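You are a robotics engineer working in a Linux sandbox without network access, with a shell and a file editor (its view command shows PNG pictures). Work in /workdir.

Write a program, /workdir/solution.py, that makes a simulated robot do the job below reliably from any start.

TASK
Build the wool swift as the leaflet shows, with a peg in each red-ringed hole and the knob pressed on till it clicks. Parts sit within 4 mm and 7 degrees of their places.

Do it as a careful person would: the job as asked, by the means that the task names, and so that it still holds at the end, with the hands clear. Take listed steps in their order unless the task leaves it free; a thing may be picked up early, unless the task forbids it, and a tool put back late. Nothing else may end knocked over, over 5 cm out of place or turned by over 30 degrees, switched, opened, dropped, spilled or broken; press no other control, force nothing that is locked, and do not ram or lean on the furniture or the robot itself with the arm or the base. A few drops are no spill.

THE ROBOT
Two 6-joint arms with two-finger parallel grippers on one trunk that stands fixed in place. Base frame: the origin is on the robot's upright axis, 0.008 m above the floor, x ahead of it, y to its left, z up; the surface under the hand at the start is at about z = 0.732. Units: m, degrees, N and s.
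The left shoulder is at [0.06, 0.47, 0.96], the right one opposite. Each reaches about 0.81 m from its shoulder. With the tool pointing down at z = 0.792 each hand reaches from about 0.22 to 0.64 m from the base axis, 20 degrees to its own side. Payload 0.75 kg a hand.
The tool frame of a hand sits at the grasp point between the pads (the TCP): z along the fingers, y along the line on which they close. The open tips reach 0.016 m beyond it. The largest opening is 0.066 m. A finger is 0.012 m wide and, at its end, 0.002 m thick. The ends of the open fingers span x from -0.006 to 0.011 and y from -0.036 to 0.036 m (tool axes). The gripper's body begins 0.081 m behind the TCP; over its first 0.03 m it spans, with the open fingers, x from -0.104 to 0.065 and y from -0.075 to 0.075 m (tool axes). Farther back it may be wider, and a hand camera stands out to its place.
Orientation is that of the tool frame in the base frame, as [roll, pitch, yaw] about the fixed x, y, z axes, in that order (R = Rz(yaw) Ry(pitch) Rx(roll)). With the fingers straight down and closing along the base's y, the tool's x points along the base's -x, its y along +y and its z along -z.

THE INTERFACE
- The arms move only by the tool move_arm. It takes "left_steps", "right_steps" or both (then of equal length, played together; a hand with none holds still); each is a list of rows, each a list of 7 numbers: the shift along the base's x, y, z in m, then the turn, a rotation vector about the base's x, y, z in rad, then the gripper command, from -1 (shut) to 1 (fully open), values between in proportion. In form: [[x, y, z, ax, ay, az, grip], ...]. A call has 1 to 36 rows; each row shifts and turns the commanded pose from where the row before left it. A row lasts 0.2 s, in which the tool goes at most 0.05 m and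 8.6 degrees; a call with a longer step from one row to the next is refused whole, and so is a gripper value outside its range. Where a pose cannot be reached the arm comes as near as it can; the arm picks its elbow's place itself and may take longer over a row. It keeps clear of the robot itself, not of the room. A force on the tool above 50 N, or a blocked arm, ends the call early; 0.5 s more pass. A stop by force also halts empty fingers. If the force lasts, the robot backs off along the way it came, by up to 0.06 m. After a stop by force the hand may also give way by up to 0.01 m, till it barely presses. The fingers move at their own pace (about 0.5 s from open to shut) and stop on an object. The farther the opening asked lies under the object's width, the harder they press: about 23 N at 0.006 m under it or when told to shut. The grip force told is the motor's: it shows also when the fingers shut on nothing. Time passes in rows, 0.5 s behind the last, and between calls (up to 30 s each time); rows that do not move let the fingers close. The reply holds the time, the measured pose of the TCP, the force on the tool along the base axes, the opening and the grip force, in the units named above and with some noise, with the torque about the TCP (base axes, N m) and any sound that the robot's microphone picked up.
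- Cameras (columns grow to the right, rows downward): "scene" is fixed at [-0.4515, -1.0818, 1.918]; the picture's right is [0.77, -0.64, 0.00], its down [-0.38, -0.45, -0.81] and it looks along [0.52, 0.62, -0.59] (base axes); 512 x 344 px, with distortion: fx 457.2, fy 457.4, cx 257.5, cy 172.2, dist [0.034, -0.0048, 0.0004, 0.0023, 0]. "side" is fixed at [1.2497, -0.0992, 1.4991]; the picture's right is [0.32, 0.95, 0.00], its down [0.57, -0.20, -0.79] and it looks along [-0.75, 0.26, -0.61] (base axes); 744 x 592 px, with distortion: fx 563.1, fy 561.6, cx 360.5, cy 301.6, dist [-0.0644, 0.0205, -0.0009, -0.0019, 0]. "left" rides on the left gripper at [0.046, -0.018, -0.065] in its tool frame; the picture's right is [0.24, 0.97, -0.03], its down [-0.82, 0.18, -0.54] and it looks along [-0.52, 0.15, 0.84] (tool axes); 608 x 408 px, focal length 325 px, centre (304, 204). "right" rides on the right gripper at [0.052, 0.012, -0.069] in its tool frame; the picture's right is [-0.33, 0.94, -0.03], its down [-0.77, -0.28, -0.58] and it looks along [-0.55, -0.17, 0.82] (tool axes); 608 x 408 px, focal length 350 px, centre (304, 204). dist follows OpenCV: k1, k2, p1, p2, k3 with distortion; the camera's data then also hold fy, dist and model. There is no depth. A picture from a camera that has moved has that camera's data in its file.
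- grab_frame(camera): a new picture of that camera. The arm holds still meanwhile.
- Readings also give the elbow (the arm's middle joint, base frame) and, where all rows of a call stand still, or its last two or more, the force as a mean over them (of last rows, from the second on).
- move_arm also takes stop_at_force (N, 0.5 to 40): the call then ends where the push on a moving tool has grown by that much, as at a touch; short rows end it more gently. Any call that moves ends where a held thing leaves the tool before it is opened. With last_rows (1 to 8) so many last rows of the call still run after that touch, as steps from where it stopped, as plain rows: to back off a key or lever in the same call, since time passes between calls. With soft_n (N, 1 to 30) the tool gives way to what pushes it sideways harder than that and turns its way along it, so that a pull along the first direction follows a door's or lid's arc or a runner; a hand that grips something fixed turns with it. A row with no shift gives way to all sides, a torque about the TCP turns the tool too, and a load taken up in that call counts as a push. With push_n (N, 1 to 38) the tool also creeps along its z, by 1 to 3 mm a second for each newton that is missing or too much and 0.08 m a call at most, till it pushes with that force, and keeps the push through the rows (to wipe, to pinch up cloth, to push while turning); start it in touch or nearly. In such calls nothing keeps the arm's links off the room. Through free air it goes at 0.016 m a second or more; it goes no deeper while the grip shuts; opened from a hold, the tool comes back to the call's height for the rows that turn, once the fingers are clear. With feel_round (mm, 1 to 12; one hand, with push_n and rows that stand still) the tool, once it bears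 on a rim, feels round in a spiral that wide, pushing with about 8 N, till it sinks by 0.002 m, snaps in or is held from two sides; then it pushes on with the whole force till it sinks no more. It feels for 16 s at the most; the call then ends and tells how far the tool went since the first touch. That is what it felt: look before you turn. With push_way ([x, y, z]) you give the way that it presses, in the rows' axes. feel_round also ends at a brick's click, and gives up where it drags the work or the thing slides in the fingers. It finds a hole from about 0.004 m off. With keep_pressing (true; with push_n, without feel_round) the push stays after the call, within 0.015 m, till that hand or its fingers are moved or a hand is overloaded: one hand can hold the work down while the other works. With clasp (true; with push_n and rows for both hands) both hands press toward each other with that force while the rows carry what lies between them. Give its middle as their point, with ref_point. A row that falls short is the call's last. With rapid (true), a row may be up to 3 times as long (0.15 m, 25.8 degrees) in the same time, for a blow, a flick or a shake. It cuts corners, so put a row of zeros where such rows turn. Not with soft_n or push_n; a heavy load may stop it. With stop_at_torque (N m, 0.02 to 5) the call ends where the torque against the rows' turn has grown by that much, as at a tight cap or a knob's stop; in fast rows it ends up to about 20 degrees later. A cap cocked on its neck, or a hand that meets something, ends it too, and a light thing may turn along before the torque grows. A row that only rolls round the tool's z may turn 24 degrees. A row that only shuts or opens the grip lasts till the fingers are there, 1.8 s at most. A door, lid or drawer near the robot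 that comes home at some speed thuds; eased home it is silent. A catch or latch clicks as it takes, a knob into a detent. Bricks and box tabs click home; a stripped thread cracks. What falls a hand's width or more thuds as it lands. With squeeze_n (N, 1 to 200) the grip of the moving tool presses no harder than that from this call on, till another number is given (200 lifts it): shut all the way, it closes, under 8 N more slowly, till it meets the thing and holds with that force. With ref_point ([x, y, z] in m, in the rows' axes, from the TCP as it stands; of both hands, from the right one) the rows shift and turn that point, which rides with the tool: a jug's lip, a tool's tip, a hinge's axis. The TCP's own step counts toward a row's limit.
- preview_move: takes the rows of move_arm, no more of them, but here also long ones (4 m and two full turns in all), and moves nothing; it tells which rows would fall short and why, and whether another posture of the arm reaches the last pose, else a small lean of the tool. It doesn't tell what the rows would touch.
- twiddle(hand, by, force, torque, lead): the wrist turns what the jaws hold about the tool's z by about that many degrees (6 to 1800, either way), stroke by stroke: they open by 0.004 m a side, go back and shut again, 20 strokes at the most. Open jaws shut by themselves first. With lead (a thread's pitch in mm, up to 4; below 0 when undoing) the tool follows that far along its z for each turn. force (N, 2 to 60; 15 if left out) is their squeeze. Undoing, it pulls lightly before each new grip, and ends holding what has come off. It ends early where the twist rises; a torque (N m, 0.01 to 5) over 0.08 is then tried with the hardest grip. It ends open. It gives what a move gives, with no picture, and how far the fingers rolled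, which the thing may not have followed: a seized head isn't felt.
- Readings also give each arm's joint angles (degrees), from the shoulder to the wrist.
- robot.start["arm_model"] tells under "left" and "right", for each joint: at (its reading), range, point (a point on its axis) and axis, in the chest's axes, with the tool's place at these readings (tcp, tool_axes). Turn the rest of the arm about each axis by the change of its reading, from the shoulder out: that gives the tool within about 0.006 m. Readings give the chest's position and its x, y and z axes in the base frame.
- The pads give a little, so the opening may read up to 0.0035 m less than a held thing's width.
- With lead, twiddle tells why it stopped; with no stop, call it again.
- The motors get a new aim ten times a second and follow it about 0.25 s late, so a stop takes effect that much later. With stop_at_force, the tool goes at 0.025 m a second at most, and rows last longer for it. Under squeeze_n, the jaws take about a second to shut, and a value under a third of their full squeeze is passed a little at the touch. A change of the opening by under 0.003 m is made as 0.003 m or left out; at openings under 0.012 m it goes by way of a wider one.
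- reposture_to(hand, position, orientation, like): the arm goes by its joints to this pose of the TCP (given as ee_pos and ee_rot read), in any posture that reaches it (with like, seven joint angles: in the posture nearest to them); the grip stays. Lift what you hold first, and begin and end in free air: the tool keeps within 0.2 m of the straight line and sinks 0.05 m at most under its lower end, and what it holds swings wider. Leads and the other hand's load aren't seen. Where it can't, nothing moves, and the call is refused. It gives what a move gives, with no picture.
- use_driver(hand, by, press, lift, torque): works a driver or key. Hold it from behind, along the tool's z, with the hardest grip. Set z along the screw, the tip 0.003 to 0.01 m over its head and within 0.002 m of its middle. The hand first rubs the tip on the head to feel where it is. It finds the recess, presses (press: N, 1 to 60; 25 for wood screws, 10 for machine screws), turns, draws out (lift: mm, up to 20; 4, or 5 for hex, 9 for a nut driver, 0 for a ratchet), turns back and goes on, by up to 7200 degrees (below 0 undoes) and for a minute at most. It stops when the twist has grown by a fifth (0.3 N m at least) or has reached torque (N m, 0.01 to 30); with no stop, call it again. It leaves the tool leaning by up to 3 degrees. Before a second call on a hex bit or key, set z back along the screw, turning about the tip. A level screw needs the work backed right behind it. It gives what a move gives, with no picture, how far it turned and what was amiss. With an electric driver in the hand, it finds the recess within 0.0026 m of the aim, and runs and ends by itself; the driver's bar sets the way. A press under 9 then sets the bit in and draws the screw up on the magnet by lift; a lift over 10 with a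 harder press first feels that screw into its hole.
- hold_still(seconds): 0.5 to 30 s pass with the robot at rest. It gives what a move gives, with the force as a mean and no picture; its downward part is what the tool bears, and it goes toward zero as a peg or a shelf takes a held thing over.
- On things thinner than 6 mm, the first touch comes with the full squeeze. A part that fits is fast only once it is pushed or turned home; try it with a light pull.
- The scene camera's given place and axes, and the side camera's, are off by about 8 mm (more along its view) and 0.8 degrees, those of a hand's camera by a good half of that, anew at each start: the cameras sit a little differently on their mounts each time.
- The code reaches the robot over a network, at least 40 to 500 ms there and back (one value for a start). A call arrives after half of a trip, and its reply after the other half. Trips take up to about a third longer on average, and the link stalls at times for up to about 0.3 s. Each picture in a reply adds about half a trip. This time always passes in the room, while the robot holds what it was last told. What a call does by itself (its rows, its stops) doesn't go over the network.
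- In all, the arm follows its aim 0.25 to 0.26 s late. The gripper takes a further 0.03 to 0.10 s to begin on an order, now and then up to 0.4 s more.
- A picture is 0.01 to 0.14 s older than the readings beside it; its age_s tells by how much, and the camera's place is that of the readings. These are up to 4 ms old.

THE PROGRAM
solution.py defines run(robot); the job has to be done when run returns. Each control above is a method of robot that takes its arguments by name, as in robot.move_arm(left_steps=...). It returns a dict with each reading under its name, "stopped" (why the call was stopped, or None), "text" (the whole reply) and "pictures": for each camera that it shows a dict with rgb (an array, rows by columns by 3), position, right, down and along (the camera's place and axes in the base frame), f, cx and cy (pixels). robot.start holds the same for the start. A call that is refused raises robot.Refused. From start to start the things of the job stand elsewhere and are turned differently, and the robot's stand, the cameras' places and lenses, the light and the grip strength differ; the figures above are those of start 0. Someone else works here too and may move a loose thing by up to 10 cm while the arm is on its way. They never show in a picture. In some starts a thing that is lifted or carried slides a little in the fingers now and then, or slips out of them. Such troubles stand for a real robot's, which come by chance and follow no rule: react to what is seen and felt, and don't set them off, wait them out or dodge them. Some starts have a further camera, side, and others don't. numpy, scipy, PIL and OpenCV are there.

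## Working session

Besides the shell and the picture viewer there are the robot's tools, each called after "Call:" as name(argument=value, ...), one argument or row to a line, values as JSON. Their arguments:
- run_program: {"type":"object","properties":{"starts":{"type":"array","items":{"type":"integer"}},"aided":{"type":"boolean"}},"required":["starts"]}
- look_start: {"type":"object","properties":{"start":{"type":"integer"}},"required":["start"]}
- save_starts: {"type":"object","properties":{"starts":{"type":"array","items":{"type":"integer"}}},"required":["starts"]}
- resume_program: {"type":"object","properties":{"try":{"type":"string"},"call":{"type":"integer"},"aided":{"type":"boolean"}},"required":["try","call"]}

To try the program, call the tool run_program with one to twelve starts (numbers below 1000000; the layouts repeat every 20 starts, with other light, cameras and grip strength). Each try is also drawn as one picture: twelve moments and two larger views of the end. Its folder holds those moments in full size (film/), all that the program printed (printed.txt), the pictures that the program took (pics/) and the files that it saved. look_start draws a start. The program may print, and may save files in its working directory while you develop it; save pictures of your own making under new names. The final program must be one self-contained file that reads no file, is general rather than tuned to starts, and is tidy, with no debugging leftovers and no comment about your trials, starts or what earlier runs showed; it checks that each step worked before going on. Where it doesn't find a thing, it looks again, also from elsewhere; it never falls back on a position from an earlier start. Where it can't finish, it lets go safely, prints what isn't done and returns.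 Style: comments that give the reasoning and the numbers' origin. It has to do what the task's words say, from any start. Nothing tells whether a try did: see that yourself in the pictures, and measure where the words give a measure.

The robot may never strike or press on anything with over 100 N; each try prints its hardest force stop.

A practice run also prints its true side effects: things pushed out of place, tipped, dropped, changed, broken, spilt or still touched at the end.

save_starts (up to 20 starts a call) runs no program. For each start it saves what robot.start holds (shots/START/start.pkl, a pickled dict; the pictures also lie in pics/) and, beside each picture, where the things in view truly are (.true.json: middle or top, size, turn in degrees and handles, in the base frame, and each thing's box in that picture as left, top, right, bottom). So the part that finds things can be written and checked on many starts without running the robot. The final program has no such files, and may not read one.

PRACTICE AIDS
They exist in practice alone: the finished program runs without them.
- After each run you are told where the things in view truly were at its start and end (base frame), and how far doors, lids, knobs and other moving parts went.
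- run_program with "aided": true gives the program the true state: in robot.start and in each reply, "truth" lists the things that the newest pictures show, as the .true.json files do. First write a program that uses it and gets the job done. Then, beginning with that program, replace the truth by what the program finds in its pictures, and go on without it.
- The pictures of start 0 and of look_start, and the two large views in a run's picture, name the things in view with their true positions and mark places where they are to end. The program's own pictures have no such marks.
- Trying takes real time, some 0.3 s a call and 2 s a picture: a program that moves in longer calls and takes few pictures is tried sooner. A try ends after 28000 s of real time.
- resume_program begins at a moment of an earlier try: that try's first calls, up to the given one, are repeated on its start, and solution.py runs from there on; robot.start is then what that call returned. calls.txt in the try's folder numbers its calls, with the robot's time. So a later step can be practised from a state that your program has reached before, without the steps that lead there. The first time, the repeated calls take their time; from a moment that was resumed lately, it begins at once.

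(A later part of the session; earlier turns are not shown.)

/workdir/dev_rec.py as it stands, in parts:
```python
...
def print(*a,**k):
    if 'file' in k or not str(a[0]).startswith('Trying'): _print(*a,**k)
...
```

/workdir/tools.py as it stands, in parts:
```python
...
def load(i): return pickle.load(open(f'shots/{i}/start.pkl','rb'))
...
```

```bash
cd /workdir && cat src/10_shape.py src/40_fit.py src/45_search.py; cat dev_rec.py; cat build.py
```

```text
# ---------------------------------------------------------------- shapes

class Shape:
    """A rigid thing: convex solids, which hide and obstruct, and short pieces of edge to seek in pictures.

    Solids are given by their corners and edges as (middle, span, normal of one face, normal of the other), in mm.
    """

    def __init__(self, solids, edges=(), scale=1.0, spacing=6):
        hulls = [ConvexHull(np.array(corners, float)) for corners in solids]
        size = scale * MM
        self.planes = [np.unique(hull.equations.round(5), axis=0) * [1, 1, 1, size] for hull in hulls]
        self.corners = np.concatenate([hull.points for hull in hulls]) * size
        self.low, self.high = self.corners.min(0), self.corners.max(0)
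        self.middle = (self.low + self.high) / 2
        self.skin = np.concatenate([surface_points(hull, spacing) for hull in hulls]) * size
        self.edges = np.reshape(edges, (-1, 4, 3)) * np.array([size, size, 1, 1])[:, None]

    def outline(self, eye):
        """Middles and spans of the edges that show from here: silhouettes, and creases sharper than 40 degrees."""
        middles, spans, one, other = self.edges.transpose(1, 0, 2)
        faces_one, faces_other = np.sum((eye - middles) * one, 1) > 0, np.sum((eye - middles) * other, 1) > 0
        sharp = np.sum(one * other, 1) < np.cos(40 * DEG)
        shows = (faces_one != faces_other) | (faces_one & sharp)
        return middles[shows], spans[shows]

    def hides(self, points, eye, margin):
        """For each point, whether a solid, grown by the margin, cuts the line from it to the eye."""
        hidden = np.zeros(len(points), bool)
        for planes in self.planes:
            near, far = (ends @ planes[:, :3].T + planes[:, 3] - margin for ends in (points, eye))
            cut = near / (near - far + 1e-12)
            enters, leaves = np.where(near > 0, cut, 0).max(1), np.where(far > 0, cut, 1).min(1)
            hidden |= (enters < leaves) & ~np.any((near > 0) & (far > 0), 1)
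        return hidden

    def contains(self, points):
        return np.any([np.all(points @ planes[:, :3].T + planes[:, 3] < 0, 1) for planes in self.planes], 0)

    def distance(self, points, enough):
        """How near the nearest point comes (below 0: inside); no more than is enough."""
        points = points[np.all((points > self.low - enough) & (points < self.high + enough), 1)]
        if len(points) == 0:
            return enough
        return min((planes[:, :3] @ points.T + planes[:, 3:]).max(0).min(initial=enough) for planes in self.planes)


def surface_points(hull, spacing):
    points = [hull.points]
    for triangle in hull.points[hull.simplices]:
        count = int(1.5 * norm(triangle - np.roll(triangle, 1, 0)).max() / spacing) + 1
        i, j = np.triu_indices(count + 1)
        points.append(np.c_[i, j - i, count - j] @ triangle / count)
    points = np.concatenate(points)
    _, firsts = np.unique(np.round(points / spacing), axis=0, return_index=True)
    return points[np.union1d(firsts, hull.vertices)]


def box(low, high):
    return list(itertools.product(*zip(low, high)))


def straight_edge(start, end, one, other, piece=9):
    start, end = np.array(start, float), np.array(end, float)
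    count = int(norm(end - start) / piece) + 1
    span = (end - start) / count
    return [(start + (k + 0.5) * span, span, one, other) for k in range(count)]


def box_edges(low, high, piece=9):
    edges = []
    for along, a, b in ((0, 1, 2), (1, 2, 0), (2, 0, 1)):
        for sign_a, sign_b in itertools.product((-1, 1), repeat=2):
            one, other = sign_a * np.eye(3)[a], sign_b * np.eye(3)[b]
            start = np.where(one + other > 0, high, low)
            edges += straight_edge(start, np.where(np.arange(3) == along, high, start), one, other, piece)
    return edges


def spokes(count, phase=0.0):
    angles = (np.arange(count) + phase) * 2 * np.pi / count
    return np.c_[np.cos(angles), np.sin(angles), np.zeros(count)]


def rim_edge(middle, diameter, facing):
    """A hole's rim or a painted ring, on a face that looks up (1) or down (-1)."""
    return [(middle + out * diameter / 2, np.cross(UP, out) * diameter / 4, facing * UP, np.zeros(3))
            for out in spokes(10)]


def turned_shape(profile, scale, bores=()):
    """A part from the lathe, by its (radius, height) from the bottom up, and the bores in its bottom and its top."""
    profile = np.array([(0, profile[0][1]), *profile, (0, profile[-1][1])], float)
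    normals = unit(np.diff(profile, axis=0)) @ [[0, -1], [1, 0]]

    def at(flat, out):
        return flat[0] * out + flat[1] * UP

    edges = []
    for corner, below, above in zip(profile[1:], normals, normals[1:]):
        count = 12 + int(corner[0])
        for out in spokes(count):
            span = np.cross(UP, out) * 2 * np.pi * corner[0] / count
            edges.append((at(corner, out), span, at(below, out), at(above, out)))
    solids = []
    for start, end, normal in zip(profile, profile[1:], normals):
        if end[1] > start[1]:
            solids.append([at(flat, out) for flat in (start, end) for out in spokes(12)])
        if end[1] > start[1] + 2:
            for before, out, after in zip(spokes(36, -0.5), spokes(36), spokes(36, 0.5)):
                edges += straight_edge(at(start, out), at(end, out), at(normal, before), at(normal, after), 6)
    for bore, height, facing in zip(bores, (0, profile[-1, 1]), (-1, 1)):
        edges += rim_edge(height * UP, bore, facing)
    return Shape(solids, edges, scale)


def bar_shape(size, notch_up, scale, holes=(), rings=()):
    """A bar along x, lying on z = 0, with a half-lap notch a millimetre wider than itself and a hole in that."""
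    length, width, height = size
    end, side, notch = length / 2, width / 2, width / 2 + 0.5
    web, mouth, facing = (0, height, 1) if notch_up else (height, 0, -1)
    halves = [((notch, -side, 0), (end, side, height)), ((-end, -side, 0), (-notch, side, height))]
    middle = (-notch, -side, min(web, height / 2)), (notch, side, max(web, height / 2))
    edges = [edge for part in (*halves, middle) for edge in box_edges(*part) if abs(abs(edge[0][0]) - notch) > 0.1]
    for x in (-notch, notch):
        wall = np.array([-np.sign(x), 0, 0])
        lip = x * (1 + 0.7 / notch)   # the middle of its chamfer
        edges += straight_edge((lip, -side, mouth - 0.7 * facing), (lip, side, mouth - 0.7 * facing), facing * UP, wall)
        edges += straight_edge((x, -side, height / 2), (x, side, height / 2), facing * UP, wall)
        for y in (-side, side):
            edges += straight_edge((x, y, height / 2), (x, y, mouth), (0, np.sign(y), 0), wall, 12)
    edges += rim_edge(height / 2 * UP, CENTRE_HOLE, facing) + rim_edge(web * UP, CENTRE_HOLE, -facing)
    for x in holes:
        edges += rim_edge(np.array([x, 0, height - 0.6]), PEG_HOLE, 1)
    for x in rings:
        edges += rim_edge(np.array([x, 0, height]), RING, 1)
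    return Shape([box(*part) for part in (*halves, middle)], edges, scale)


def board_shape(scale):
    """The felt board (z = 0 on the felt, y along it) with the pegs' rack and the spindle's block, which are fixed."""
    corners = [np.r_[BOARD[:2] / 2 - inset, 0] for inset in (0, BOARD_RIM)]
    stands = [((26, -368, 0), (143, -264, 12.5)), ((-94, -275, 0), (-57, -238, 22))]
    edges = [edge for corner in corners for edge in box_edges(-corner - UP, corner, 20) if edge[0][2] == 0]
    edges += [edge for stand in stands for edge in box_edges(*stand)]
    return Shape([box(*stand) for stand in stands], edges, scale)


# The kit's sizes in mm, measured in the hand cameras' pictures. One scale for them all is found on the spot.
BOARD, BOARD_RIM = np.array([360.0, 880.0, 10.0]), 6
BLOCK_HOLE, RACK_HOLES = np.array([-76.5, -255, 0]), np.array([(x, y, 1) for x in (44, 124) for y in (-280, -350)])
FOOT, ARM = (220, 36, 24), (335, 30, 20)
PEG_HOLES = (-150, -113, -76, 76, 113, 150)
CENTRE_HOLE, PEG_HOLE, KNOB_HOLE, RING = 11.8, 10.2, 7.5, 21   # diameters as they show, within the holes' chamfers
SPINDLE = [(4.4, 0), (5, 1), (5, 57.5), (3.25, 57.5), (3.25, 67.5), (2.4, 69)]
BUSH = [(18.2, 0), (19, 0.8), (19, 15.2), (18.2, 16)]
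KNOB = [(12, 0), (15, 2.5), (15, 15.5), (12, 21.5), (7, 24), (2, 25.5)]
PEG = [(3.7, 0), (4.35, 1), (4.35, 11.5), (7.8, 11.5), (8.2, 15.5), (6.3, 24), (6.4, 90), (9.3, 97.5), (9.1, 100.5),
       (7.1, 106), (4, 108.5)]

# The robot's own shapes. A finger's inner face is y = 0 at its tip; it tapers as its own camera shows. The hand's
# body is as described, but split into rails, bracket, cameras and wrist as the fixed cameras show them.
FINGER = Shape([box((-2, 0, 16.4), (8.3, 2.5, 16.4)) + box((-37, 8, -81), (28, 44, -81))])
HAND = Shape([box((-42, -77, -150), (42, 77, -80)), box((-118, -27, -160), (-42, 27, -84)),
              box((42, -45, -110), (68, 45, -62)), box((-38, -38, -238), (38, 38, -150))], spacing=14)
FOREARM_SHAPE = Shape([box((-35, -40, -30), (35, 40, 300))], spacing=30)
PLATFORM = Shape([box((-180, -600, 773), (183, 600, 835))]
                 + [box((-10, y - 70, 835), (130, y + 70, 1000)) for y in (-470, 470)], spacing=200)


def skin_of(bodies):
    """Points all over some bodies; a body is a shape with its pose."""
    return np.concatenate([apply(frame, shape.skin) for shape, frame in bodies])


def clearance(points, bodies, enough):
    """How near the nearest point comes to any of the bodies; no more than is enough."""
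    columns = np.ascontiguousarray(points.T)
    low, high = columns.min(1) - enough, columns.max(1) + enough
    for shape, frame in bodies:
        middle, half = apply(frame, shape.middle), abs(frame[:3, :3]) @ (shape.high - shape.middle)
        if (middle + half > low).all() and (middle - half < high).all():
            enough = shape.distance((frame[:3, :3].T @ (columns - frame[:3, 3:])).T, enough)
    return enough


def hidden_by(bodies, points, eye, margin):
    hidden = np.zeros(len(points), bool)
    for shape, frame in bodies:
        back = inverse(frame)
        hidden |= shape.hides(apply(back, points), apply(back, eye), margin)
    return hidden


# ---------------------------------------------------------------- fitting a shape to the edges in pictures

SWEEP = 32   # an edge is sought this many steps to either side of where it is expected


class Fit:
    """The pose near a guess at which a shape's edges lie best on those in some views.

    The shape may shift along and turn about the axes of a pivot frame, and grow, by about the seven spreads.
    support is 0 where the edges agree only by chance and nears 1 where all are plain to see. The worst side counts
    most in it, which gives away a shape that merely nestles against something else's edge.
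    """

    def __init__(self, shape, guess, pivot, spread, views, others=()):
        self.shape, self.views, self.others = shape, views, others
        self.pivot, self.offset, self.spread = pivot, inverse(pivot) @ guess, np.array(spread)
        self.state, self.information = np.zeros(7), np.eye(7)
        self.support = 0.0
        for search in (True, False, False):
            if not self.measure():
                break
            if search:
                self.search()
            self.refine()
        self.pose = self.pose_at(self.state * (np.arange(7) < 6))
        self.growth = 1 + self.state[6] * self.spread[6]

    def pose_at(self, state):
        change = state * self.spread
        return moved(self.pivot, change) @ self.offset @ np.diag([1 + change[6]] * 3 + [1])

    def motion(self, points):
        """How points of the shape move with each number of the state."""
        now = apply(self.pose_at(self.state), points)
        return np.stack([apply(self.pose_at(self.state + d), points) - now for d in 0.01 * np.eye(7)]) / 0.01

    def doubt(self, point):
        """How uncertain the place of a point of the shape is left, in its worst direction."""
        motion = self.motion(point)
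        return np.sqrt(np.linalg.eigvalsh(motion.T @ np.linalg.solve(self.information, motion)).max())

    def measure(self):
        """Finds the likeliest edges across every visible piece of the outline."""
        frame, rigid = self.pose_at(self.state), self.pose_at(self.state * (np.arange(7) < 6))
        slopes, profiles, sides = [], [], []
        for view in self.views:
            eye = apply(inverse(rigid), view.eye)
            middles, spans = self.shape.outline(eye)
            seen = view.shows(apply(frame, middles), self.others)
            seen[seen] = ~self.shape.hides(middles[seen] + unit(eye - middles[seen]) * 1.5 * MM, eye, -0.3 * MM)
            if not seen.any():
                continue
            points, spans = apply(frame, middles[seen]), spans[seen] @ frame[:3, :3].T
            pixels = view.project(points)
            along = view.project(points + spans / 2) - view.project(points - spans / 2)
            across = unit(along) @ [[0, 1], [-1, 0]]
            # A step is what a pixel's blur and a quarter of a millimetre's error in the shape come to.
            step = np.hypot(0.7, 0.25 * MM * view.focal / norm(points - view.eye))[:, None]
            slopes.append(np.sum((view.project(points + 0.01 * self.motion(middles[seen])) - pixels) * across, 2).T
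                          / 0.01 / step)
            outward = unit(np.cross(spans, points - view.eye))
            outward *= np.sign(np.sum(outward * (points - apply(frame, self.shape.middle)), 1, keepdims=True))
            sides.append(np.maximum(outward @ np.r_[spokes(8), [UP]].T, 0) ** 4)
            lines = pixels[:, None] + np.arange(-SWEEP - 2, SWEEP + 3)[:, None] * (across * step)[:, None]
            profiles.append(np.mean([sample(view.tones, lines + k * along[:, None], border=cv2.BORDER_REPLICATE)
                                     for k in np.linspace(-0.45, 0.45, 7)], 0))
        if sum(map(len, slopes)) < 12:
            self.support = 0.0
            return False
        self.origin, self.slopes, self.sides = self.state, np.concatenate(slopes), np.concatenate(sides)
        profiles = np.concatenate(profiles)
        contrast = norm(profiles[:, 2:] - profiles[:, :-2])
        before, here, after = contrast[:, :-2], contrast[:, 1:-1], contrast[:, 2:]
        # An edge counts by how far it stands out from the felt's speckle or whatever else the line crosses.
        clutter = 2 * np.median(here, 1, keepdims=True) + 6
        strength = here ** 2 / (here ** 2 + clutter ** 2) * ((here > before) & (here >= after))
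        best = np.argsort(-strength, 1)[:, :8]
        self.strengths = np.take_along_axis(strength, best, 1)
        self.places = best - SWEEP + np.take_along_axis(np.clip(vertex_offset(before, here, after), -1, 1), best, 1)
        return True

    def agreement(self, shifts, width):
        """How well each piece, shifted across by so many steps, lies on each of its edges."""
        return self.strengths * np.exp(-0.5 * ((self.places - shifts[..., None]) / width) ** 2)

    def search(self):
        """Tries a swarm of poses with a narrowing tolerance, since the nearest edge may be the wrong one."""
        random = np.random.default_rng(0)
        some = random.permutation(len(self.slopes))[:600]
        stiffness = self.slopes.T @ self.slopes / len(self.slopes)
        swarm = random.normal(size=(1200, 7)) * random.uniform(0.2, 1.2, (1200, 1))
        for width in (5, 3.5, 2.5, 1.8, 1.3, 1.0):
            table = self.agreement(np.arange(-SWEEP - 8, SWEEP + 8.1, 0.5)[:, None], width).max(2)
            rows = np.clip(np.rint(2 * (swarm @ self.slopes[some].T + SWEEP + 8)), 0, len(table) - 1).astype(int)
            score = table[rows, some].mean(1) - 0.004 * np.sum(swarm ** 2, 1)
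            leaders = swarm[np.argsort(-score)[:40]]
            scatter = np.linalg.cholesky(np.linalg.inv(stiffness * (3 / width) ** 2 + 4 * np.eye(7)))
            swarm = np.r_[leaders, np.repeat(leaders, 15, 0) + random.normal(size=(600, 7)) @ scatter.T]
        self.state = leaders[0]

    def refine(self):
        pieces = np.arange(len(self.slopes))
        for width in (2, 1.6, 1.3, 1.3, 1.3):
            shifts = self.slopes @ (self.state - self.origin)
            agreement = self.agreement(shifts, width)
            choice = agreement.argmax(1)
            weight = 0.3 * agreement[pieces, choice]   # neighbouring pieces err together, so each counts for less
            self.information = self.slopes.T @ (self.slopes * weight[:, None]) + np.eye(7)
            pull = self.slopes.T @ (weight * (self.places[pieces, choice] - shifts))
            self.state = self.state + np.linalg.solve(self.information, pull - self.state)
        chance = self.agreement(np.arange(-SWEEP, SWEEP, 2.0)[:, None], width).max(2).mean(0)
        gain = (agreement.max(1) - chance) / (1 - chance)
        overall = gain.sum() / (len(gain) + 10)
        self.support = (overall + 2 * np.min((gain @ self.sides + 2 * overall) / (self.sides.sum(0) + 3))) / 3


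def best_of(fits):
    return max(fits, key=lambda fit: fit.support, default=None)


# ---------------------------------------------------------------- finding things

CELL, LAYER = 1.5 * MM, 4 * MM   # the search's steps in plan and in height


class Search:
    """Where within a region some views may show a shape.

    The views are laid on a level plane. Edges at that very height fall together and add up; the felt's speckle and
    all that is higher or lower cancel out. An edge is a complex number whose angle is twice its normal's.
    """

    def __init__(self, views, corners):
        self.views, self.low, self.high = views, corners[:, :2].min(0), corners[:, :2].max(0)
        borders = ConvexHull(corners[:, :2]).equations
        self.inside = np.all(level_grid(self.low, self.high, CELL, 1) @ borders.T < 0, -1)
        self.level_edges = functools.cache(self.level_edges)

    def edges_by_view(self, height):
        """For each view: the window of the grid that it covers, the grid there, its edges and their weights."""
        whole = level_grid(self.low, self.high, CELL, height)
        for view in self.views:
            coarse = whole[::8, ::8]
            seen = np.argwhere(view.frames(view.project(coarse)) & (norm(coarse - view.eye) < 0.55))
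            if len(seen) < 20:
                continue
            window = tuple(slice(8 * first, 8 * last + 8) for first, last in zip(seen.min(0), seen.max(0)))
            grid = whole[window]
            tones = blur(view.from_above(view.tones, grid), 0.7)
            along_x, along_y = cv2.Sobel(tones, -1, 0, 1, scale=1 / 8), cv2.Sobel(tones, -1, 1, 0, scale=1 / 8)
            xx, yy, xy = [(a * b) @ np.ones(3, np.float32)
                          for a, b in ((along_x, along_x), (along_y, along_y), (along_x, along_y))]
            edges = (xx - yy + 2j * xy) / (xx + yy + 2 * cv2.blur(xx + yy, (15, 15)) + 6)
            ahead = (grid - view.eye) @ view.pose[:3, 2]
            weight = cv2.erode(view.from_above(view.unscreened, grid), np.ones((7, 7))) * (ahead > 0.03)
            yield view, window, grid, edges, weight / (1 + (ahead / 0.35) ** 4)

    def mean_map(self, layers):
        total = np.zeros(self.inside.shape, np.complex64)
        weights = np.full(self.inside.shape, 0.3, np.float32)   # what a single far view shows is not yet believed
        for window, values, weight in layers:
            total[window] += values * weight
            weights[window] += weight
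        return total / weights

    def level_edges(self, height):
        return self.mean_map((window, edges, weight) for _, window, _, edges, weight in self.edges_by_view(height))

    def lying(self, shape, rest, turns, count):
        """Likely poses of a shape that rests like this, turned by any of these angles, by its outline from above."""
        eye = apply(inverse(rest), [1e-3, 1e-3, 100])
        middles, spans = shape.outline(eye)
        points, spans = apply(rest, middles), unit(spans @ rest[:3, :3].T)
        level = (abs(spans[:, 2]) < 0.5) & ~shape.hides(middles + unit(eye) * 1.5 * MM, eye, -0.3 * MM)
        points, spans = points[level], spans[level]
        places, normals = points[:, :2] @ [1, 1j] / CELL, -(spans[:, :2] @ [1, 1j]) ** 2
        heights = np.rint(points[:, 2] / LAYER) * LAYER
        # Its four sides count alike, and the worst most, or any long straight edge would pass for a bar.
        sides = np.where(abs(spans[:, 0]) > abs(spans[:, 1]), points[:, 1] > 0, 2 + (points[:, 0] > 0))
        normals /= np.bincount(sides)[sides]
        rim = int(abs(places).max()) + 2
        layers = {height: [np.pad(part(self.level_edges(height)), rim) for part in (np.real, np.imag)]
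                  for height in set(heights)}
        rows, columns = self.inside.shape
        best, best_turn = np.zeros((2, rows, columns), np.float32)
        for turn in turns:
            scores = np.zeros((4, rows, columns), np.float32)
            for place, normal, height, side in zip(places * np.exp(1j * turn), normals * np.exp(2j * turn), heights, sides):
                x, y = rim + round(place.real), rim + round(place.imag)
                for layer, factor in zip(layers[height], (normal.real, normal.imag)):
                    cv2.scaleAdd(layer[x:x + rows, y:y + columns], factor, scores[side], scores[side])
            score = (scores.min(0) + scores.mean(0)) / 2
            best_turn[score > best] = turn
            best = np.maximum(best, score)
        return [pose(spot, rot_z(best_turn[cell])) @ rest for cell, spot in self.peaks(best, count)]

    def standing(self, rest, ribs, count):
        """Likely poses of an upright round shape, by its two sides at some (radius, height) ribs."""
        def sides(radius, height):
            for view, window, grid, edges, weight in self.edges_by_view(rest[2, 3] + height):
                across = unit(grid[..., :2] - view.eye[:2]) @ [[0, 1], [-1, 0]]
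                response = (edges * (across @ [1, -1j]) ** 2).real.astype(np.float32)
                cells = np.moveaxis(np.indices(response.shape), 0, -1)
                one, other = [sample(response, (cells + k * across * radius / CELL)[..., ::-1]) for k in (-1, 1)]
                yield window, (np.minimum(one, other) + (one + other) / 2) / 2, weight

        score = np.mean([self.mean_map(sides(*rib)).real for rib in ribs], 0)
        return [shifted(rest, spot) for _, spot in self.peaks(score, count)]

    def peaks(self, score, count):
        cells = np.argwhere((score == cv2.dilate(score, np.ones((11, 11)))) & (score > 0) & self.inside)
        for cell in cells[np.argsort(-score[tuple(cells.T)])[:count]]:
            yield tuple(cell), np.r_[self.low + cell * CELL, 0]



# ---- development recorder
import pickle as _pickle, time as _time, traceback as _tb
np.set_printoptions(suppress=True, linewidth=200, precision=3)
_LOG=[]
_SHOW=[]
_vi=View.__init__
def _vinit(s,arm): s.call=len(_LOG); _vi(s,arm)
View.__init__=_vinit
def trace(*a,show=None):
    if show: _SHOW.append((a[:2],[(v.call,v.pose) for v in show[0]],show[1].edges,show[1].planes,show[2])); a=a+(f'#{len(_SHOW)-1}',)
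    print(f"[{len(_LOG)}]",*[(round(float(x),3) if isinstance(x,(float,np.floating)) else x.round(1) if isinstance(x,np.ndarray) and abs(x).max()>1.2 else x) for x in a],file=_OUT,flush=True)
import sys as _sys
_OUT=_sys.stdout
_T0=_time.time(); _LIMIT=globals().get('_LIMIT',2700); _CALLS=globals().get('_CALLS',1000); _print=print
def print(*a,**k):
    if 'file' in k or not str(a[0]).startswith('Trying'): _print(*a,**k)
class _Cut(Exception): pass
class _Rec:
    def __init__(s,r): s.r=r; s.start=r.start; s.Refused=r.Refused
    def __getattr__(s,n):
        f=getattr(s.r,n)
        def g(**k):
            if _time.time()-_T0>_LIMIT or len(_LOG)>_CALLS: raise _Cut()
            r=f(**k); c=dict(r)
            c['pictures']={a:{**p,'rgb':cv2.imencode('.png',np.asarray(p['rgb']))[1]} for a,p in r.get('pictures',{}).items()}
            _LOG.append((n,k,c))
            extra=[l for l in r['text'].split('\n') if not l.startswith(('t:','left_','right_','chest','left joints','right joints','taken'))]
            if extra or r.get('stopped'): trace('REPLY',n,r.get('stopped'),extra)
            return r
        return g
_run=run
def run(robot):
    global _OUT
    _OUT=open('trace.txt','w'); t=_time.time()
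    try: _run(_Rec(robot))
    except Exception: trace(_tb.format_exc()); print(_tb.format_exc()[-100:])
    finally:
        trace('real time',_time.time()-t,'cpu',_time.process_time()); _pickle.dump(_SHOW,open('show.pkl','wb')); _pickle.dump((robot.start,_LOG),open('log.pkl','wb'))
import glob,sys,re
src=''.join(open(f).read() for f in sorted(glob.glob('src/*.py')))
if sys.argv[1:]==['final']:
    src=''.join(l for l in src.splitlines(True) if not l.lstrip().startswith('trace('))
    open('solution.py','w').write(src.rstrip()+'\n')
else:
    dev=src+''.join(open(f).read() for f in sys.argv[1:])+open('dev_rec.py').read()
    open('solution.py','w').write(dev); open('sol.py','w').write(dev)
```

```bash
cd /workdir; ls; cat state.py; cut -c1-300 st_016_start71_432.py | head -60
```

```text
an1.py
an2.py
an3.py
an4.py
build.py
crops.py
dev_rec.py
dr.py
dr2.py
dr3.py
e1.py
e2.py
e3.py
e4.py
e5.py
e6.py
ed.py
exp1.py
exp2.py
exp3.py
exp4.py
exp5.py
exp6.py
exp7.py
f1.py
f2.py
f3.py
f4.py
f5.py
f6.py
f7.py
fing.pkl
g1.py
jf.py
jf2.py
k1.py
kin.py
lay.py
m1.py
m2.py
m3.py
m4.py
mv.py
o1
o2
old70.py
pics
pl.py
prof.py
rec.py
replay.py
rp.py
runs
sfm.py
shots
show.py
sim.py
slim.py
sol.py
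sol013.py
sol016.py
solution.py
src
st_016_start71_432.py
start0
state.py
t1.py
t2.py
t3.py
t4.py
t5.py
t6.py
t7.py
t8.py
t9.py
tools.py
tr.py
v
# state.py RUN CALL: replays the run's own code up to a call; writes st_RUN_CALL.py, whose restore(robot) gives the Builder for resume_program
import sys,importlib.util,pickle,numpy as np,base64
from replay import *
run,stop=sys.argv[1],int(sys.argv[2])
spec=importlib.util.spec_from_file_location('sol',f'runs/{run}/solution.py'); S=importlib.util.module_from_spec(spec); sys.modules['sol']=S; spec.loader.exec_module(S)
S._OUT=open('v/state_trace.txt','w'); R=Replay(run,stop); B=S.Builder(R)
try: B.build()
except End: pass
print('replayed to',R.i)
st=dict(B={k:getattr(B,k) for k in('level','board','scale','site','peg_shoulder')},rings=[(B.parts.index(b),x) for b,x in B.rings],
 parts=[(p.pose,p.mounted,p.tries) for p in B.parts],
 arms=[({k:v for k,v in a.__dict__.items() if k not in('robot','other','held','reply')},B.parts.index(a.held) if a.held else None) for a in B.arms])
open(f'st_{run}_{stop}.py','w').write(f'''

def restore(robot):
    import pickle,base64
    st=pickle.loads(base64.b64decode({base64.b64encode(pickle.dumps(st))!r}))
    pic=dict(right=[1,0,0],down=[0,1,0],along=[0,0,1],position=[0,0,0]); robot.start['pictures']=dict(left=pic,right=pic)
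    B=Builder(robot); B.__dict__.update(st['B']); B.furnish(); B.make_kit(); B.rings=[(B.parts[i],x) for i,x in st['rings']]
    for b in (B.light_arm,B.dark_arm): b.shape=b.make_shape((-113,113))
    for p,s in zip(B.parts,st['parts']): p.pose,p.mounted,p.tries=s
    for a,(d,h) in zip(B.arms,st['arms']): a.__dict__.update(d); a.held=None if h is None else B.parts[h]; a.read(robot.start)
    return B
''')


def restore(robot):
    import pickle,base64
    st=pickle.loads(base64.b64decode(b'gASVABcAAAAAAAB9lCiMAUKUfZQojAVsZXZlbJSMFm51bXB5Ll9jb3JlLm11bHRpYXJyYXmUjAZzY2FsYXKUk5SMBW51bXB5lIwFZHR5cGWUk5SMAmY4lImIh5RSlChLA4wBPJROTk5K/////0r/////SwB0lGJDCB8v2teDEeg/lIaUUpSMBWJvYXJklGgEjAxfcmVjb25zdHJ1Y3SUk5RoB4wHbmRhcnJheZSTlEsAhZRDAWKUh5RSlChLAUsESwSGl
    pic=dict(right=[1,0,0],down=[0,1,0],along=[0,0,1],position=[0,0,0]); robot.start['pictures']=dict(left=pic,right=pic)
    B=Builder(robot); B.__dict__.update(st['B']); B.furnish(); B.make_kit(); B.rings=[(B.parts[i],x) for i,x in st['rings']]
    for b in (B.light_arm,B.dark_arm): b.shape=b.make_shape((-113,113))
    for p,s in zip(B.parts,st['parts']): p.pose,p.mounted,p.tries=s
    for a,(d,h) in zip(B.arms,st['arms']): a.__dict__.update(d); a.held=None if h is None else B.parts[h]; a.read(robot.start)
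    return B
```

```bash
cd /workdir && cat src/30_view.py; cat dr.py; ls runs; ls runs/016_start71
```

```text
# ---------------------------------------------------------------- pictures

def told_camera_pose(picture):
    axes = np.array([picture["right"], picture["down"], picture["along"]]).T
    return pose(picture["position"], Rotation.from_matrix(axes).as_matrix())


class View:
    """A picture of a hand camera with the pose that it was taken from."""

    def __init__(self, arm):
        picture = arm.robot.grab_frame(camera=arm.name)["pictures"][arm.name]
        self.arm = arm
        self.rgb = np.ascontiguousarray(picture["rgb"], np.uint8)
        self.focal = picture["f"]
        self.centre = np.array([picture["cx"], picture["cy"]]) - 0.5   # counted from the first pixel's middle
        self.size = np.array(self.rgb.shape[1::-1])
        # The camera's told place and the tool's reading have noise of their own, so take their mean.
        told = told_camera_pose(picture) @ inverse(arm.mount)
        self.joints = arm.solve(moved(arm.read_pose, twist_between(arm.read_pose, told) / 2))
        self.stance = [(each, each.joints, each.gap) for each in (arm, arm.other)]
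        self.place()

    def place(self):
        self.pose = self.arm.tool_at(self.joints) @ self.arm.camera
        self.eye = self.pose[:3, 3]

    def project(self, points):
        local = (points - self.eye) @ self.pose[:3, :3]
        return local[..., :2] / np.maximum(local[..., 2:], 1e-4) * self.focal + self.centre

    def rays(self, pixels):
        flat = (pixels - self.centre) / self.focal
        return np.concatenate([flat, np.ones_like(flat[..., :1])], -1) @ self.pose[:3, :3].T

    def on_level(self, pixels, height):
        rays = self.rays(pixels)
        return self.eye + rays * (height - self.eye[2]) / rays[..., 2:]

    def from_above(self, image, grid):
        """An image of this view as it lies on a level grid."""
        corner = grid[0, 0]
        plane = self.pose[:3, :3].T @ np.c_[grid[0, 1] - corner, grid[1, 0] - corner, corner - self.eye]
        lens = np.r_[np.c_[self.focal * np.eye(2), self.centre], [UP]]
        flat = cv2.warpPerspective(image, lens @ plane, grid.shape[1::-1], flags=cv2.INTER_LINEAR | cv2.WARP_INVERSE_MAP)
        return flat

    def frames(self, pixels, margin=2):
        return np.all((pixels > margin) & (pixels < self.size - 1 - margin), axis=-1)

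    def screens(self):
        """What of the robot may be in the way: this hand's fingers and the other arm."""
        own, other = [arm.bodies(joints, gap) for arm, joints, gap in self.stance]
        return own[:2] + other

    def unscreened(self):
        """1 where the picture shows something else than the robot."""
        pixels = np.stack(np.meshgrid(*[np.arange(3.5, side, 8) for side in self.size]), -1)
        hidden = hidden_by(self.screens, self.eye + 0.5 * self.rays(pixels.reshape(-1, 2)), self.eye, 3 * MM)
        return np.kron(~hidden.reshape(pixels.shape[:2]), np.ones((8, 8))).astype(np.float32)

    def shows(self, points, others=()):
        """Which points are in the picture and hidden neither by the robot nor by these other bodies."""
        seen = self.frames(self.project(points))
        for bodies, margin in ((self.screens, 2 * MM), (others, -0.6 * MM)):
            if seen.any():
                seen[seen] = ~hidden_by(bodies, points[seen], self.eye, margin)
        return seen

    def tones(self):
        """Brightness, red against green, yellow against blue. Hue tells things apart better than shading does."""
        mix = np.float32([[0.33, 0.33, 0.33], [1.5, -1.5, 0], [0.5, 0.5, -1]])
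        return blur(self.rgb.astype(np.float32) @ mix.T, 0.8)

    def felt(self):
        """1 where the picture is green like the felt, whose sheen leaves only a faint tint."""
        red, green, blue = cv2.split(blur(self.rgb.astype(np.float32), 2.5))
        return ((green > 1.02 * red) & (green > 1.02 * blue) & (green > 45)).astype(np.float32)


def sample(image, pixels, method=cv2.INTER_LINEAR, border=cv2.BORDER_CONSTANT):
    """The image at a two-dimensional array of pixel places."""
    pixels = np.clip(pixels, -9, 9999).astype(np.float32)
    return cv2.remap(image, pixels, None, method, borderMode=border)


def level_grid(low, high, step, height):
    """Points of a level plane, x along the rows and y along the columns."""
    x, y = np.meshgrid(np.arange(low[0], high[0], step), np.arange(low[1], high[1], step), indexing="ij")
    return np.stack([x, y, np.full_like(x, height)], -1)


import pickle,numpy as np,re,glob,sys
def T(log,i,d):
    while 0<=i<len(log):
        if log[i][0]=='grab_frame': 
            out=list(log[i][2].get('truth') or [])
            if 0<=i+d<len(log) and log[i+d][0]=='grab_frame': out+=log[i+d][2].get('truth') or []
            return out
        i+=d
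    return []
for d in sorted(glob.glob('runs/'+sys.argv[1])):
    try: log=pickle.load(open(d+'/slim.pkl','rb'))
    except: continue
    for l in open(d+'/trace.txt'):
        if 'grip peg' in l: g=l.split()[2:5]+[l.split('lean')[1].split()[0]]
        if 'peg offset' in l:
            c=int(l[1:l.index(']')])
            if c>=len(log): continue
            n,k,r=log[c]
            if n!='move_arm': continue
            h='left' if 'left_steps' in k else 'right'; s=np.array(k[h+'_steps'])
            if s[0,6]<-.9: continue
            tcp=np.array(r[h+'_ee_pos']); a,b=T(log,c,-1),T(log,c,1)
            P=lambda TT:[t for t in TT if 'peg' in t['name']]
            p0=min(P(a),key=lambda t:np.linalg.norm(tcp-t['centre'])); p1=min(P(b),key=lambda t:np.linalg.norm(np.array(p0['centre'])-t['centre']),default=None)
            arms=[t for t in a if 'arm' in t['name']]; holes=[(np.array(t['centre'][:2])+k*t['size'][0]*113/335*np.array([np.cos(np.radians(t['yaw'])),np.sin(np.radians(t['yaw']))])) for t in arms for k in(1,-1)]
            e=min((np.array(p0['centre'][:2])-q for q in holes),key=np.linalg.norm)*1000
            print(d[-2:],c,*g[1:],l.split('offset')[1].strip(),'| true',e.round(1),p0['tilt'],'gapz',round((p0['foot_top_z'][0]-arms[0]['foot_top_z'][1])*1000),'->',p1 and (((np.array(p1['centre'])-p0['centre'])*1000).round(),p1['tilt']),r.get('heard') or '')
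002_start0
003_start0
003_start1
003_start12
003_start2
004_start3
005_start23
005_start25
005_start29
005_start36
005_start37
005_start38
006_start0
007_start0
008_start0
009_start0
010_start0
010_start25
011_start0
012_start0
013_start41
013_start42
013_start43
013_start44
013_start46
013_start47
013_start48
013_start49
013_start50
013_start51
013_start56
013_start58
014_start47
014_start49
015_start41
015_start47
015_start49
016_start60
016_start61
016_start63
016_start65
016_start68
016_start69
016_start70
016_start71
016_start73
016_start76
016_start78
016_start79
calls.txt
film
film.png
log.pkl
pics
printed.txt
show.pkl
slim.pkl
solution.py
trace.txt
```

```bash
cd /workdir && export OMP_NUM_THREADS=1 && python - <<'E'
import pickle,numpy as np
log=pickle.load(open('runs/016_start71/slim.pkl','rb'))
for i in range(428,440):
    n,k,r=log[i]; print(i,n,[ (t['name'],t['centre']) for t in r.get('truth') or [] if 'peg' in t['name']])
print([t for t in log[433][2]['truth']])
E
grep -v -e candidate -e sink -e calibration -e "move miss" runs/016_start71/trace.txt | awk -F'[][]' '$2>380 && $2<470' | cut -c1-200
```

```text
428 move_arm [('skein peg', [0.503, 0.078, 0.872]), ('skein peg', [0.511, -0.125, 0.803]), ('skein peg', [0.38, 0.162, 0.845]), ('skein peg', [0.515, -0.19, 0.803])]
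429 grab_frame [('skein peg', [0.503, 0.078, 0.872]), ('skein peg', [0.511, -0.125, 0.803]), ('skein peg', [0.38, 0.162, 0.845]), ('skein peg', [0.515, -0.19, 0.803])]
430 move_arm [('skein peg', [0.503, 0.078, 0.866]), ('skein peg', [0.511, -0.125, 0.803]), ('skein peg', [0.38, 0.162, 0.845]), ('skein peg', [0.515, -0.19, 0.803])]
431 move_arm [('skein peg', [0.503, 0.078, 0.865]), ('skein peg', [0.511, -0.125, 0.803]), ('skein peg', [0.38, 0.162, 0.845]), ('skein peg', [0.515, -0.19, 0.803])]
432 grab_frame [('skein peg', [0.503, 0.079, 0.865]), ('skein peg', [0.511, -0.125, 0.803]), ('skein peg', [0.38, 0.162, 0.845]), ('skein peg', [0.515, -0.19, 0.803])]
433 grab_frame [('skein peg', [0.503, 0.079, 0.865]), ('skein peg', [0.511, -0.125, 0.803]), ('skein peg', [0.38, 0.162, 0.845]), ('skein peg', [0.515, -0.19, 0.803])]
434 move_arm [('skein peg', [0.503, 0.08, 0.866]), ('skein peg', [0.511, -0.125, 0.803]), ('skein peg', [0.38, 0.162, 0.845]), ('skein peg', [0.515, -0.19, 0.803])]
435 move_arm [('skein peg', [0.503, 0.08, 0.859]), ('skein peg', [0.511, -0.125, 0.803]), ('skein peg', [0.38, 0.162, 0.845]), ('skein peg', [0.515, -0.19, 0.803])]
436 move_arm [('skein peg', [0.503, 0.078, 0.857]), ('skein peg', [0.511, -0.125, 0.803]), ('skein peg', [0.38, 0.162, 0.845]), ('skein peg', [0.515, -0.19, 0.803])]
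437 move_arm [('skein peg', [0.503, 0.079, 0.858]), ('skein peg', [0.511, -0.125, 0.803]), ('skein peg', [0.38, 0.162, 0.845]), ('skein peg', [0.515, -0.19, 0.803])]
438 move_arm [('skein peg', [0.503, 0.078, 0.858]), ('skein peg', [0.511, -0.125, 0.803]), ('skein peg', [0.38, 0.162, 0.845]), ('skein peg', [0.515, -0.19, 0.803])]
439 move_arm [('skein peg', [0.503, 0.079, 0.859]), ('skein peg', [0.511, -0.125, 0.803]), ('skein peg', [0.38, 0.162, 0.845]), ('skein peg', [0.515, -0.19, 0.803])]
[{'name': 'swift foot', 'centre': [0.399, 0.059, 0.763], 'size': [0.204, 0.033, 0.022], 'yaw': -119.0, 'tilt': 0, 'foot_top_z': [0.752, 0.774]}, {'name': 'cross foot', 'centre': [0.399, 0.059, 0.763], 'size': [0.204, 0.033, 0.022], 'yaw': 151.0, 'tilt': 0, 'foot_top_z': [0.752, 0.774]}, {'name': 'steel spindle', 'centre': [0.399, 0.059, 0.787], 'size': [0.009, 0.009, 0.064], 'yaw': 115.0, 'tilt': 1, 'foot_top_z': [0.755, 0.819]}, {'name': 'nylon bush', 'centre': [0.399, 0.059, 0.781], 'size': [0.035, 0.035, 0.015], 'yaw': 60.0, 'tilt': 0, 'foot_top_z': [0.774, 0.789]}, {'name': 'swift arm', 'centre': [0.4, 0.059, 0.798], 'size': [0.31, 0.028, 0.019], 'yaw': 101.0, 'tilt': 0, 'foot_top_z': [0.789, 0.807]}, {'name': 'swift arm', 'centre': [0.4, 0.059, 0.798], 'size': [0.31, 0.028, 0.019], 'yaw': 11.0, 'tilt': 0, 'foot_top_z': [0.787, 0.808]}, {'name': 'skein peg', 'centre': [0.503, 0.079, 0.865], 'size': [0.018, 0.018, 0.101], 'yaw': -115.0, 'tilt': 0, 'foot_top_z': [0.815, 0.916]}, {'name': 'skein peg', 'centre': [0.511, -0.125, 0.803], 'size': [0.018, 0.018, 0.101], 'yaw': 23.0, 'tilt': 0, 'foot_top_z': [0.752, 0.853]}, {'name': 'skein peg', 'centre': [0.38, 0.162, 0.845], 'size': [0.018, 0.018, 0.101], 'yaw': -90.0, 'tilt': 0, 'foot_top_z': [0.795, 0.896]}, {'name': 'skein peg', 'centre':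 [0.515, -0.19, 0.803], 'size': [0.018, 0.018, 0.101], 'yaw': 155.0, 'tilt': 0, 'foot_top_z': [0.752, 0.853]}, {'name': 'red knob', 'centre': [0.4, 0.059, 0.821], 'size': [0.028, 0.028, 0.023], 'yaw': 74.0, 'tilt': 1, 'foot_top_z': [0.809, 0.832]}, {'name': 'green work board', 'centre': [0.379, 0.126, 0.757], 'size': [0.814, 0.333, 0.03], 'yaw': -86.0, 'tilt': 0, 'foot_top_z': [0.742, 0.772]}, {'name': 'yellow long-sleeved top', 'centre': [0.686, -0.031, 0.771], 'corners': [[0.623, 0.061, 0.746], [0.605, -0.103, 0.752], [0.755, -0.119, 0.75], [0.777, 0.019, 0.794]], 'top_z': 0.842, 'own_corners': [[0.657, -0.114, 0.744], [0.606, 0.025, 0.746], [0.675, 0.064, 0.753], [0.706, -0.027, 0.746]], 'lies_open': 0.17, 'neck': [0.724, -0.001, 0.766]}, {'name': 'green shorts', 'centre': [0.673, 0.265, 0.774], 'corners': [[0.761, 0.389, 0.752], [0.596, 0.413, 0.785], [0.622, 0.168, 0.758], [0.779, 0.152, 0.752]], 'top_z': 0.837, 'own_corners': [[0.724, 0.229, 0.743], [0.697, 0.337, 0.744], [0.719, 0.355, 0.768], [0.767, 0.229, 0.747]], 'lies_open': 0.2, 'neck': [0.676, 0.351, 0.788]}]
[381] take miss [ 0.941 -0.029  0.681]
[382] gap 10.5 11.725
[383] put [63.7 57.3 45.8 -3.8 36.9  6.7]
[387] hold peg 1 (0, 0, 0) support 0.507 state [-0.708 -0.063 -0.774  0.096  1.141 -0.097  0.   ] doubt 0.384 #74
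[387] refit light arm support 0.454 moved [0.386 0.277 0.157] tilt 0.196 doubt 0.233 #75
[390] hold peg 1 (0, 0, 0) support 0.482 state [ 0.155  0.001  0.174 -0.031 -0.128  0.062  0.   ] doubt 0.389 #76
[390] refit light arm support 0.441 moved [-0.04   0.054 -0.013] tilt 0.324 doubt 0.224 #77
[390] peg offset [-0.9  0.4  3.2] tilt 1.139
[404] hold peg 1 (0, 0, 0) support 0.474 state [-0.109 -0.113 -0.364 -0.04  -0.09   0.054  0.   ] doubt 0.423 #78
[404] refit light arm support 0.422 moved [0.033 0.128 0.094] tilt 0.329 doubt 0.231 #79
[404] peg offset [ 0.378 -0.098  0.291] tilt 0.91
[408] refit light arm support 0.458 moved [ 0.133 -0.07   0.076] tilt 0.213 doubt 0.317 #80
[408] refit peg 1 support 0.559 moved [ 0.038  0.545 -0.528] tilt 0.715 doubt 0.329 #81
[408] seated? peg 1 [ 0.1  1.2 -0.6] tilt 0.715 turn 0.066
[413] refit peg 2 support 0.643 moved [-0.082  0.052 -0.237] tilt 0.209 doubt 0.189 #82
[413] seated? peg 2 [ -67.1 -208.5  -41.9] tilt 0.209 turn 4.504
[413] plan peg 2 cost 1.576
[413] grip peg 2 right at [ 0.  0. 62.] lean 40.0 play 26.0 take [ 32.5  28.4 108.9  69.1  25.7 -98.6]
[416] refit peg 2 support 0.503 moved [0.222 0.366 0.016] tilt 0.336 doubt 0.649 #83
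[416] refit peg 2 support 0.653 moved [-0.207 -0.351  0.01 ] tilt 0.218 doubt 0.15 #84
[424] refit peg 2 support 0.527 moved [ 0.075  0.43  -0.251] tilt 0.298 doubt 0.345 #85
[424] refit peg 2 support 0.673 moved [-0.121 -0.366  0.198] tilt 0.282 doubt 0.123 #86
[424] take miss [0.307 0.206 0.915]
[425] gap 10.5 11.725
[426] put [52.4 55.8 46.3 -7.4 38.2 12.3]
[430] hold peg 2 (0, 0, 0) support 0.551 state [-0.56   0.028 -0.171  0.22   0.87  -0.192  0.   ] doubt 0.409 #87
[430] refit dark arm support 0.415 moved [-0.108 -0.443  0.059] tilt 0.516 doubt 1.1 #88
[434] hold peg 2 (0, 0, 0) support 0.558 state [ 0.058  0.17  -0.19   0.048  0.22  -0.043  0.   ] doubt 0.414 #89
[434] refit dark arm support 0.434 moved [-0.005  0.02  -0.059] tilt 0.471 doubt 0.998 #90
[434] peg offset [-0.8 -0.5  4.5] tilt 1.175
[442] hold peg 2 (0, 0, 0) support 0.49 state [-0.103 -0.263  0.008 -0.103 -0.274  0.084  0.   ] doubt 0.449 #91
[442] refit dark arm support 0.433 moved [-0.201  0.159  0.093] tilt 0.486 doubt 0.871 #92
[442] peg offset [ 0.5  0.3 -2. ] tilt 0.943
[446] refit dark arm support 0.451 moved [-2.8 -2.  -0.1] tilt 0.172 doubt 1.277 #93
[446] refit peg 2 support 0.05 moved [ 1.  -0.2 -1.3] tilt 5.145 doubt 0.5 #94
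[446] SETBACK the peg 2 is not seen in its seat
[455] refit cross foot support 0.491 moved [ 0.2 -1.3 -0.2] tilt 0.229 doubt 0.345 #95
[455] refit dark arm support 0.453 moved [-0.698  0.755 -0.051] tilt 0.518 doubt 0.133 #96
[455] refit peg 1 support 0.002 moved [ 3.4 -1.4  0.8] tilt 0.559 doubt 0.445 #97
[459] refit peg 1 support 0.065 moved [0.2 2.1 1.8] tilt 7.565 doubt 0.4 #98
[469] found peg 1 [0.349 0.194 0.761] support 0.452 tilt 88.991
```

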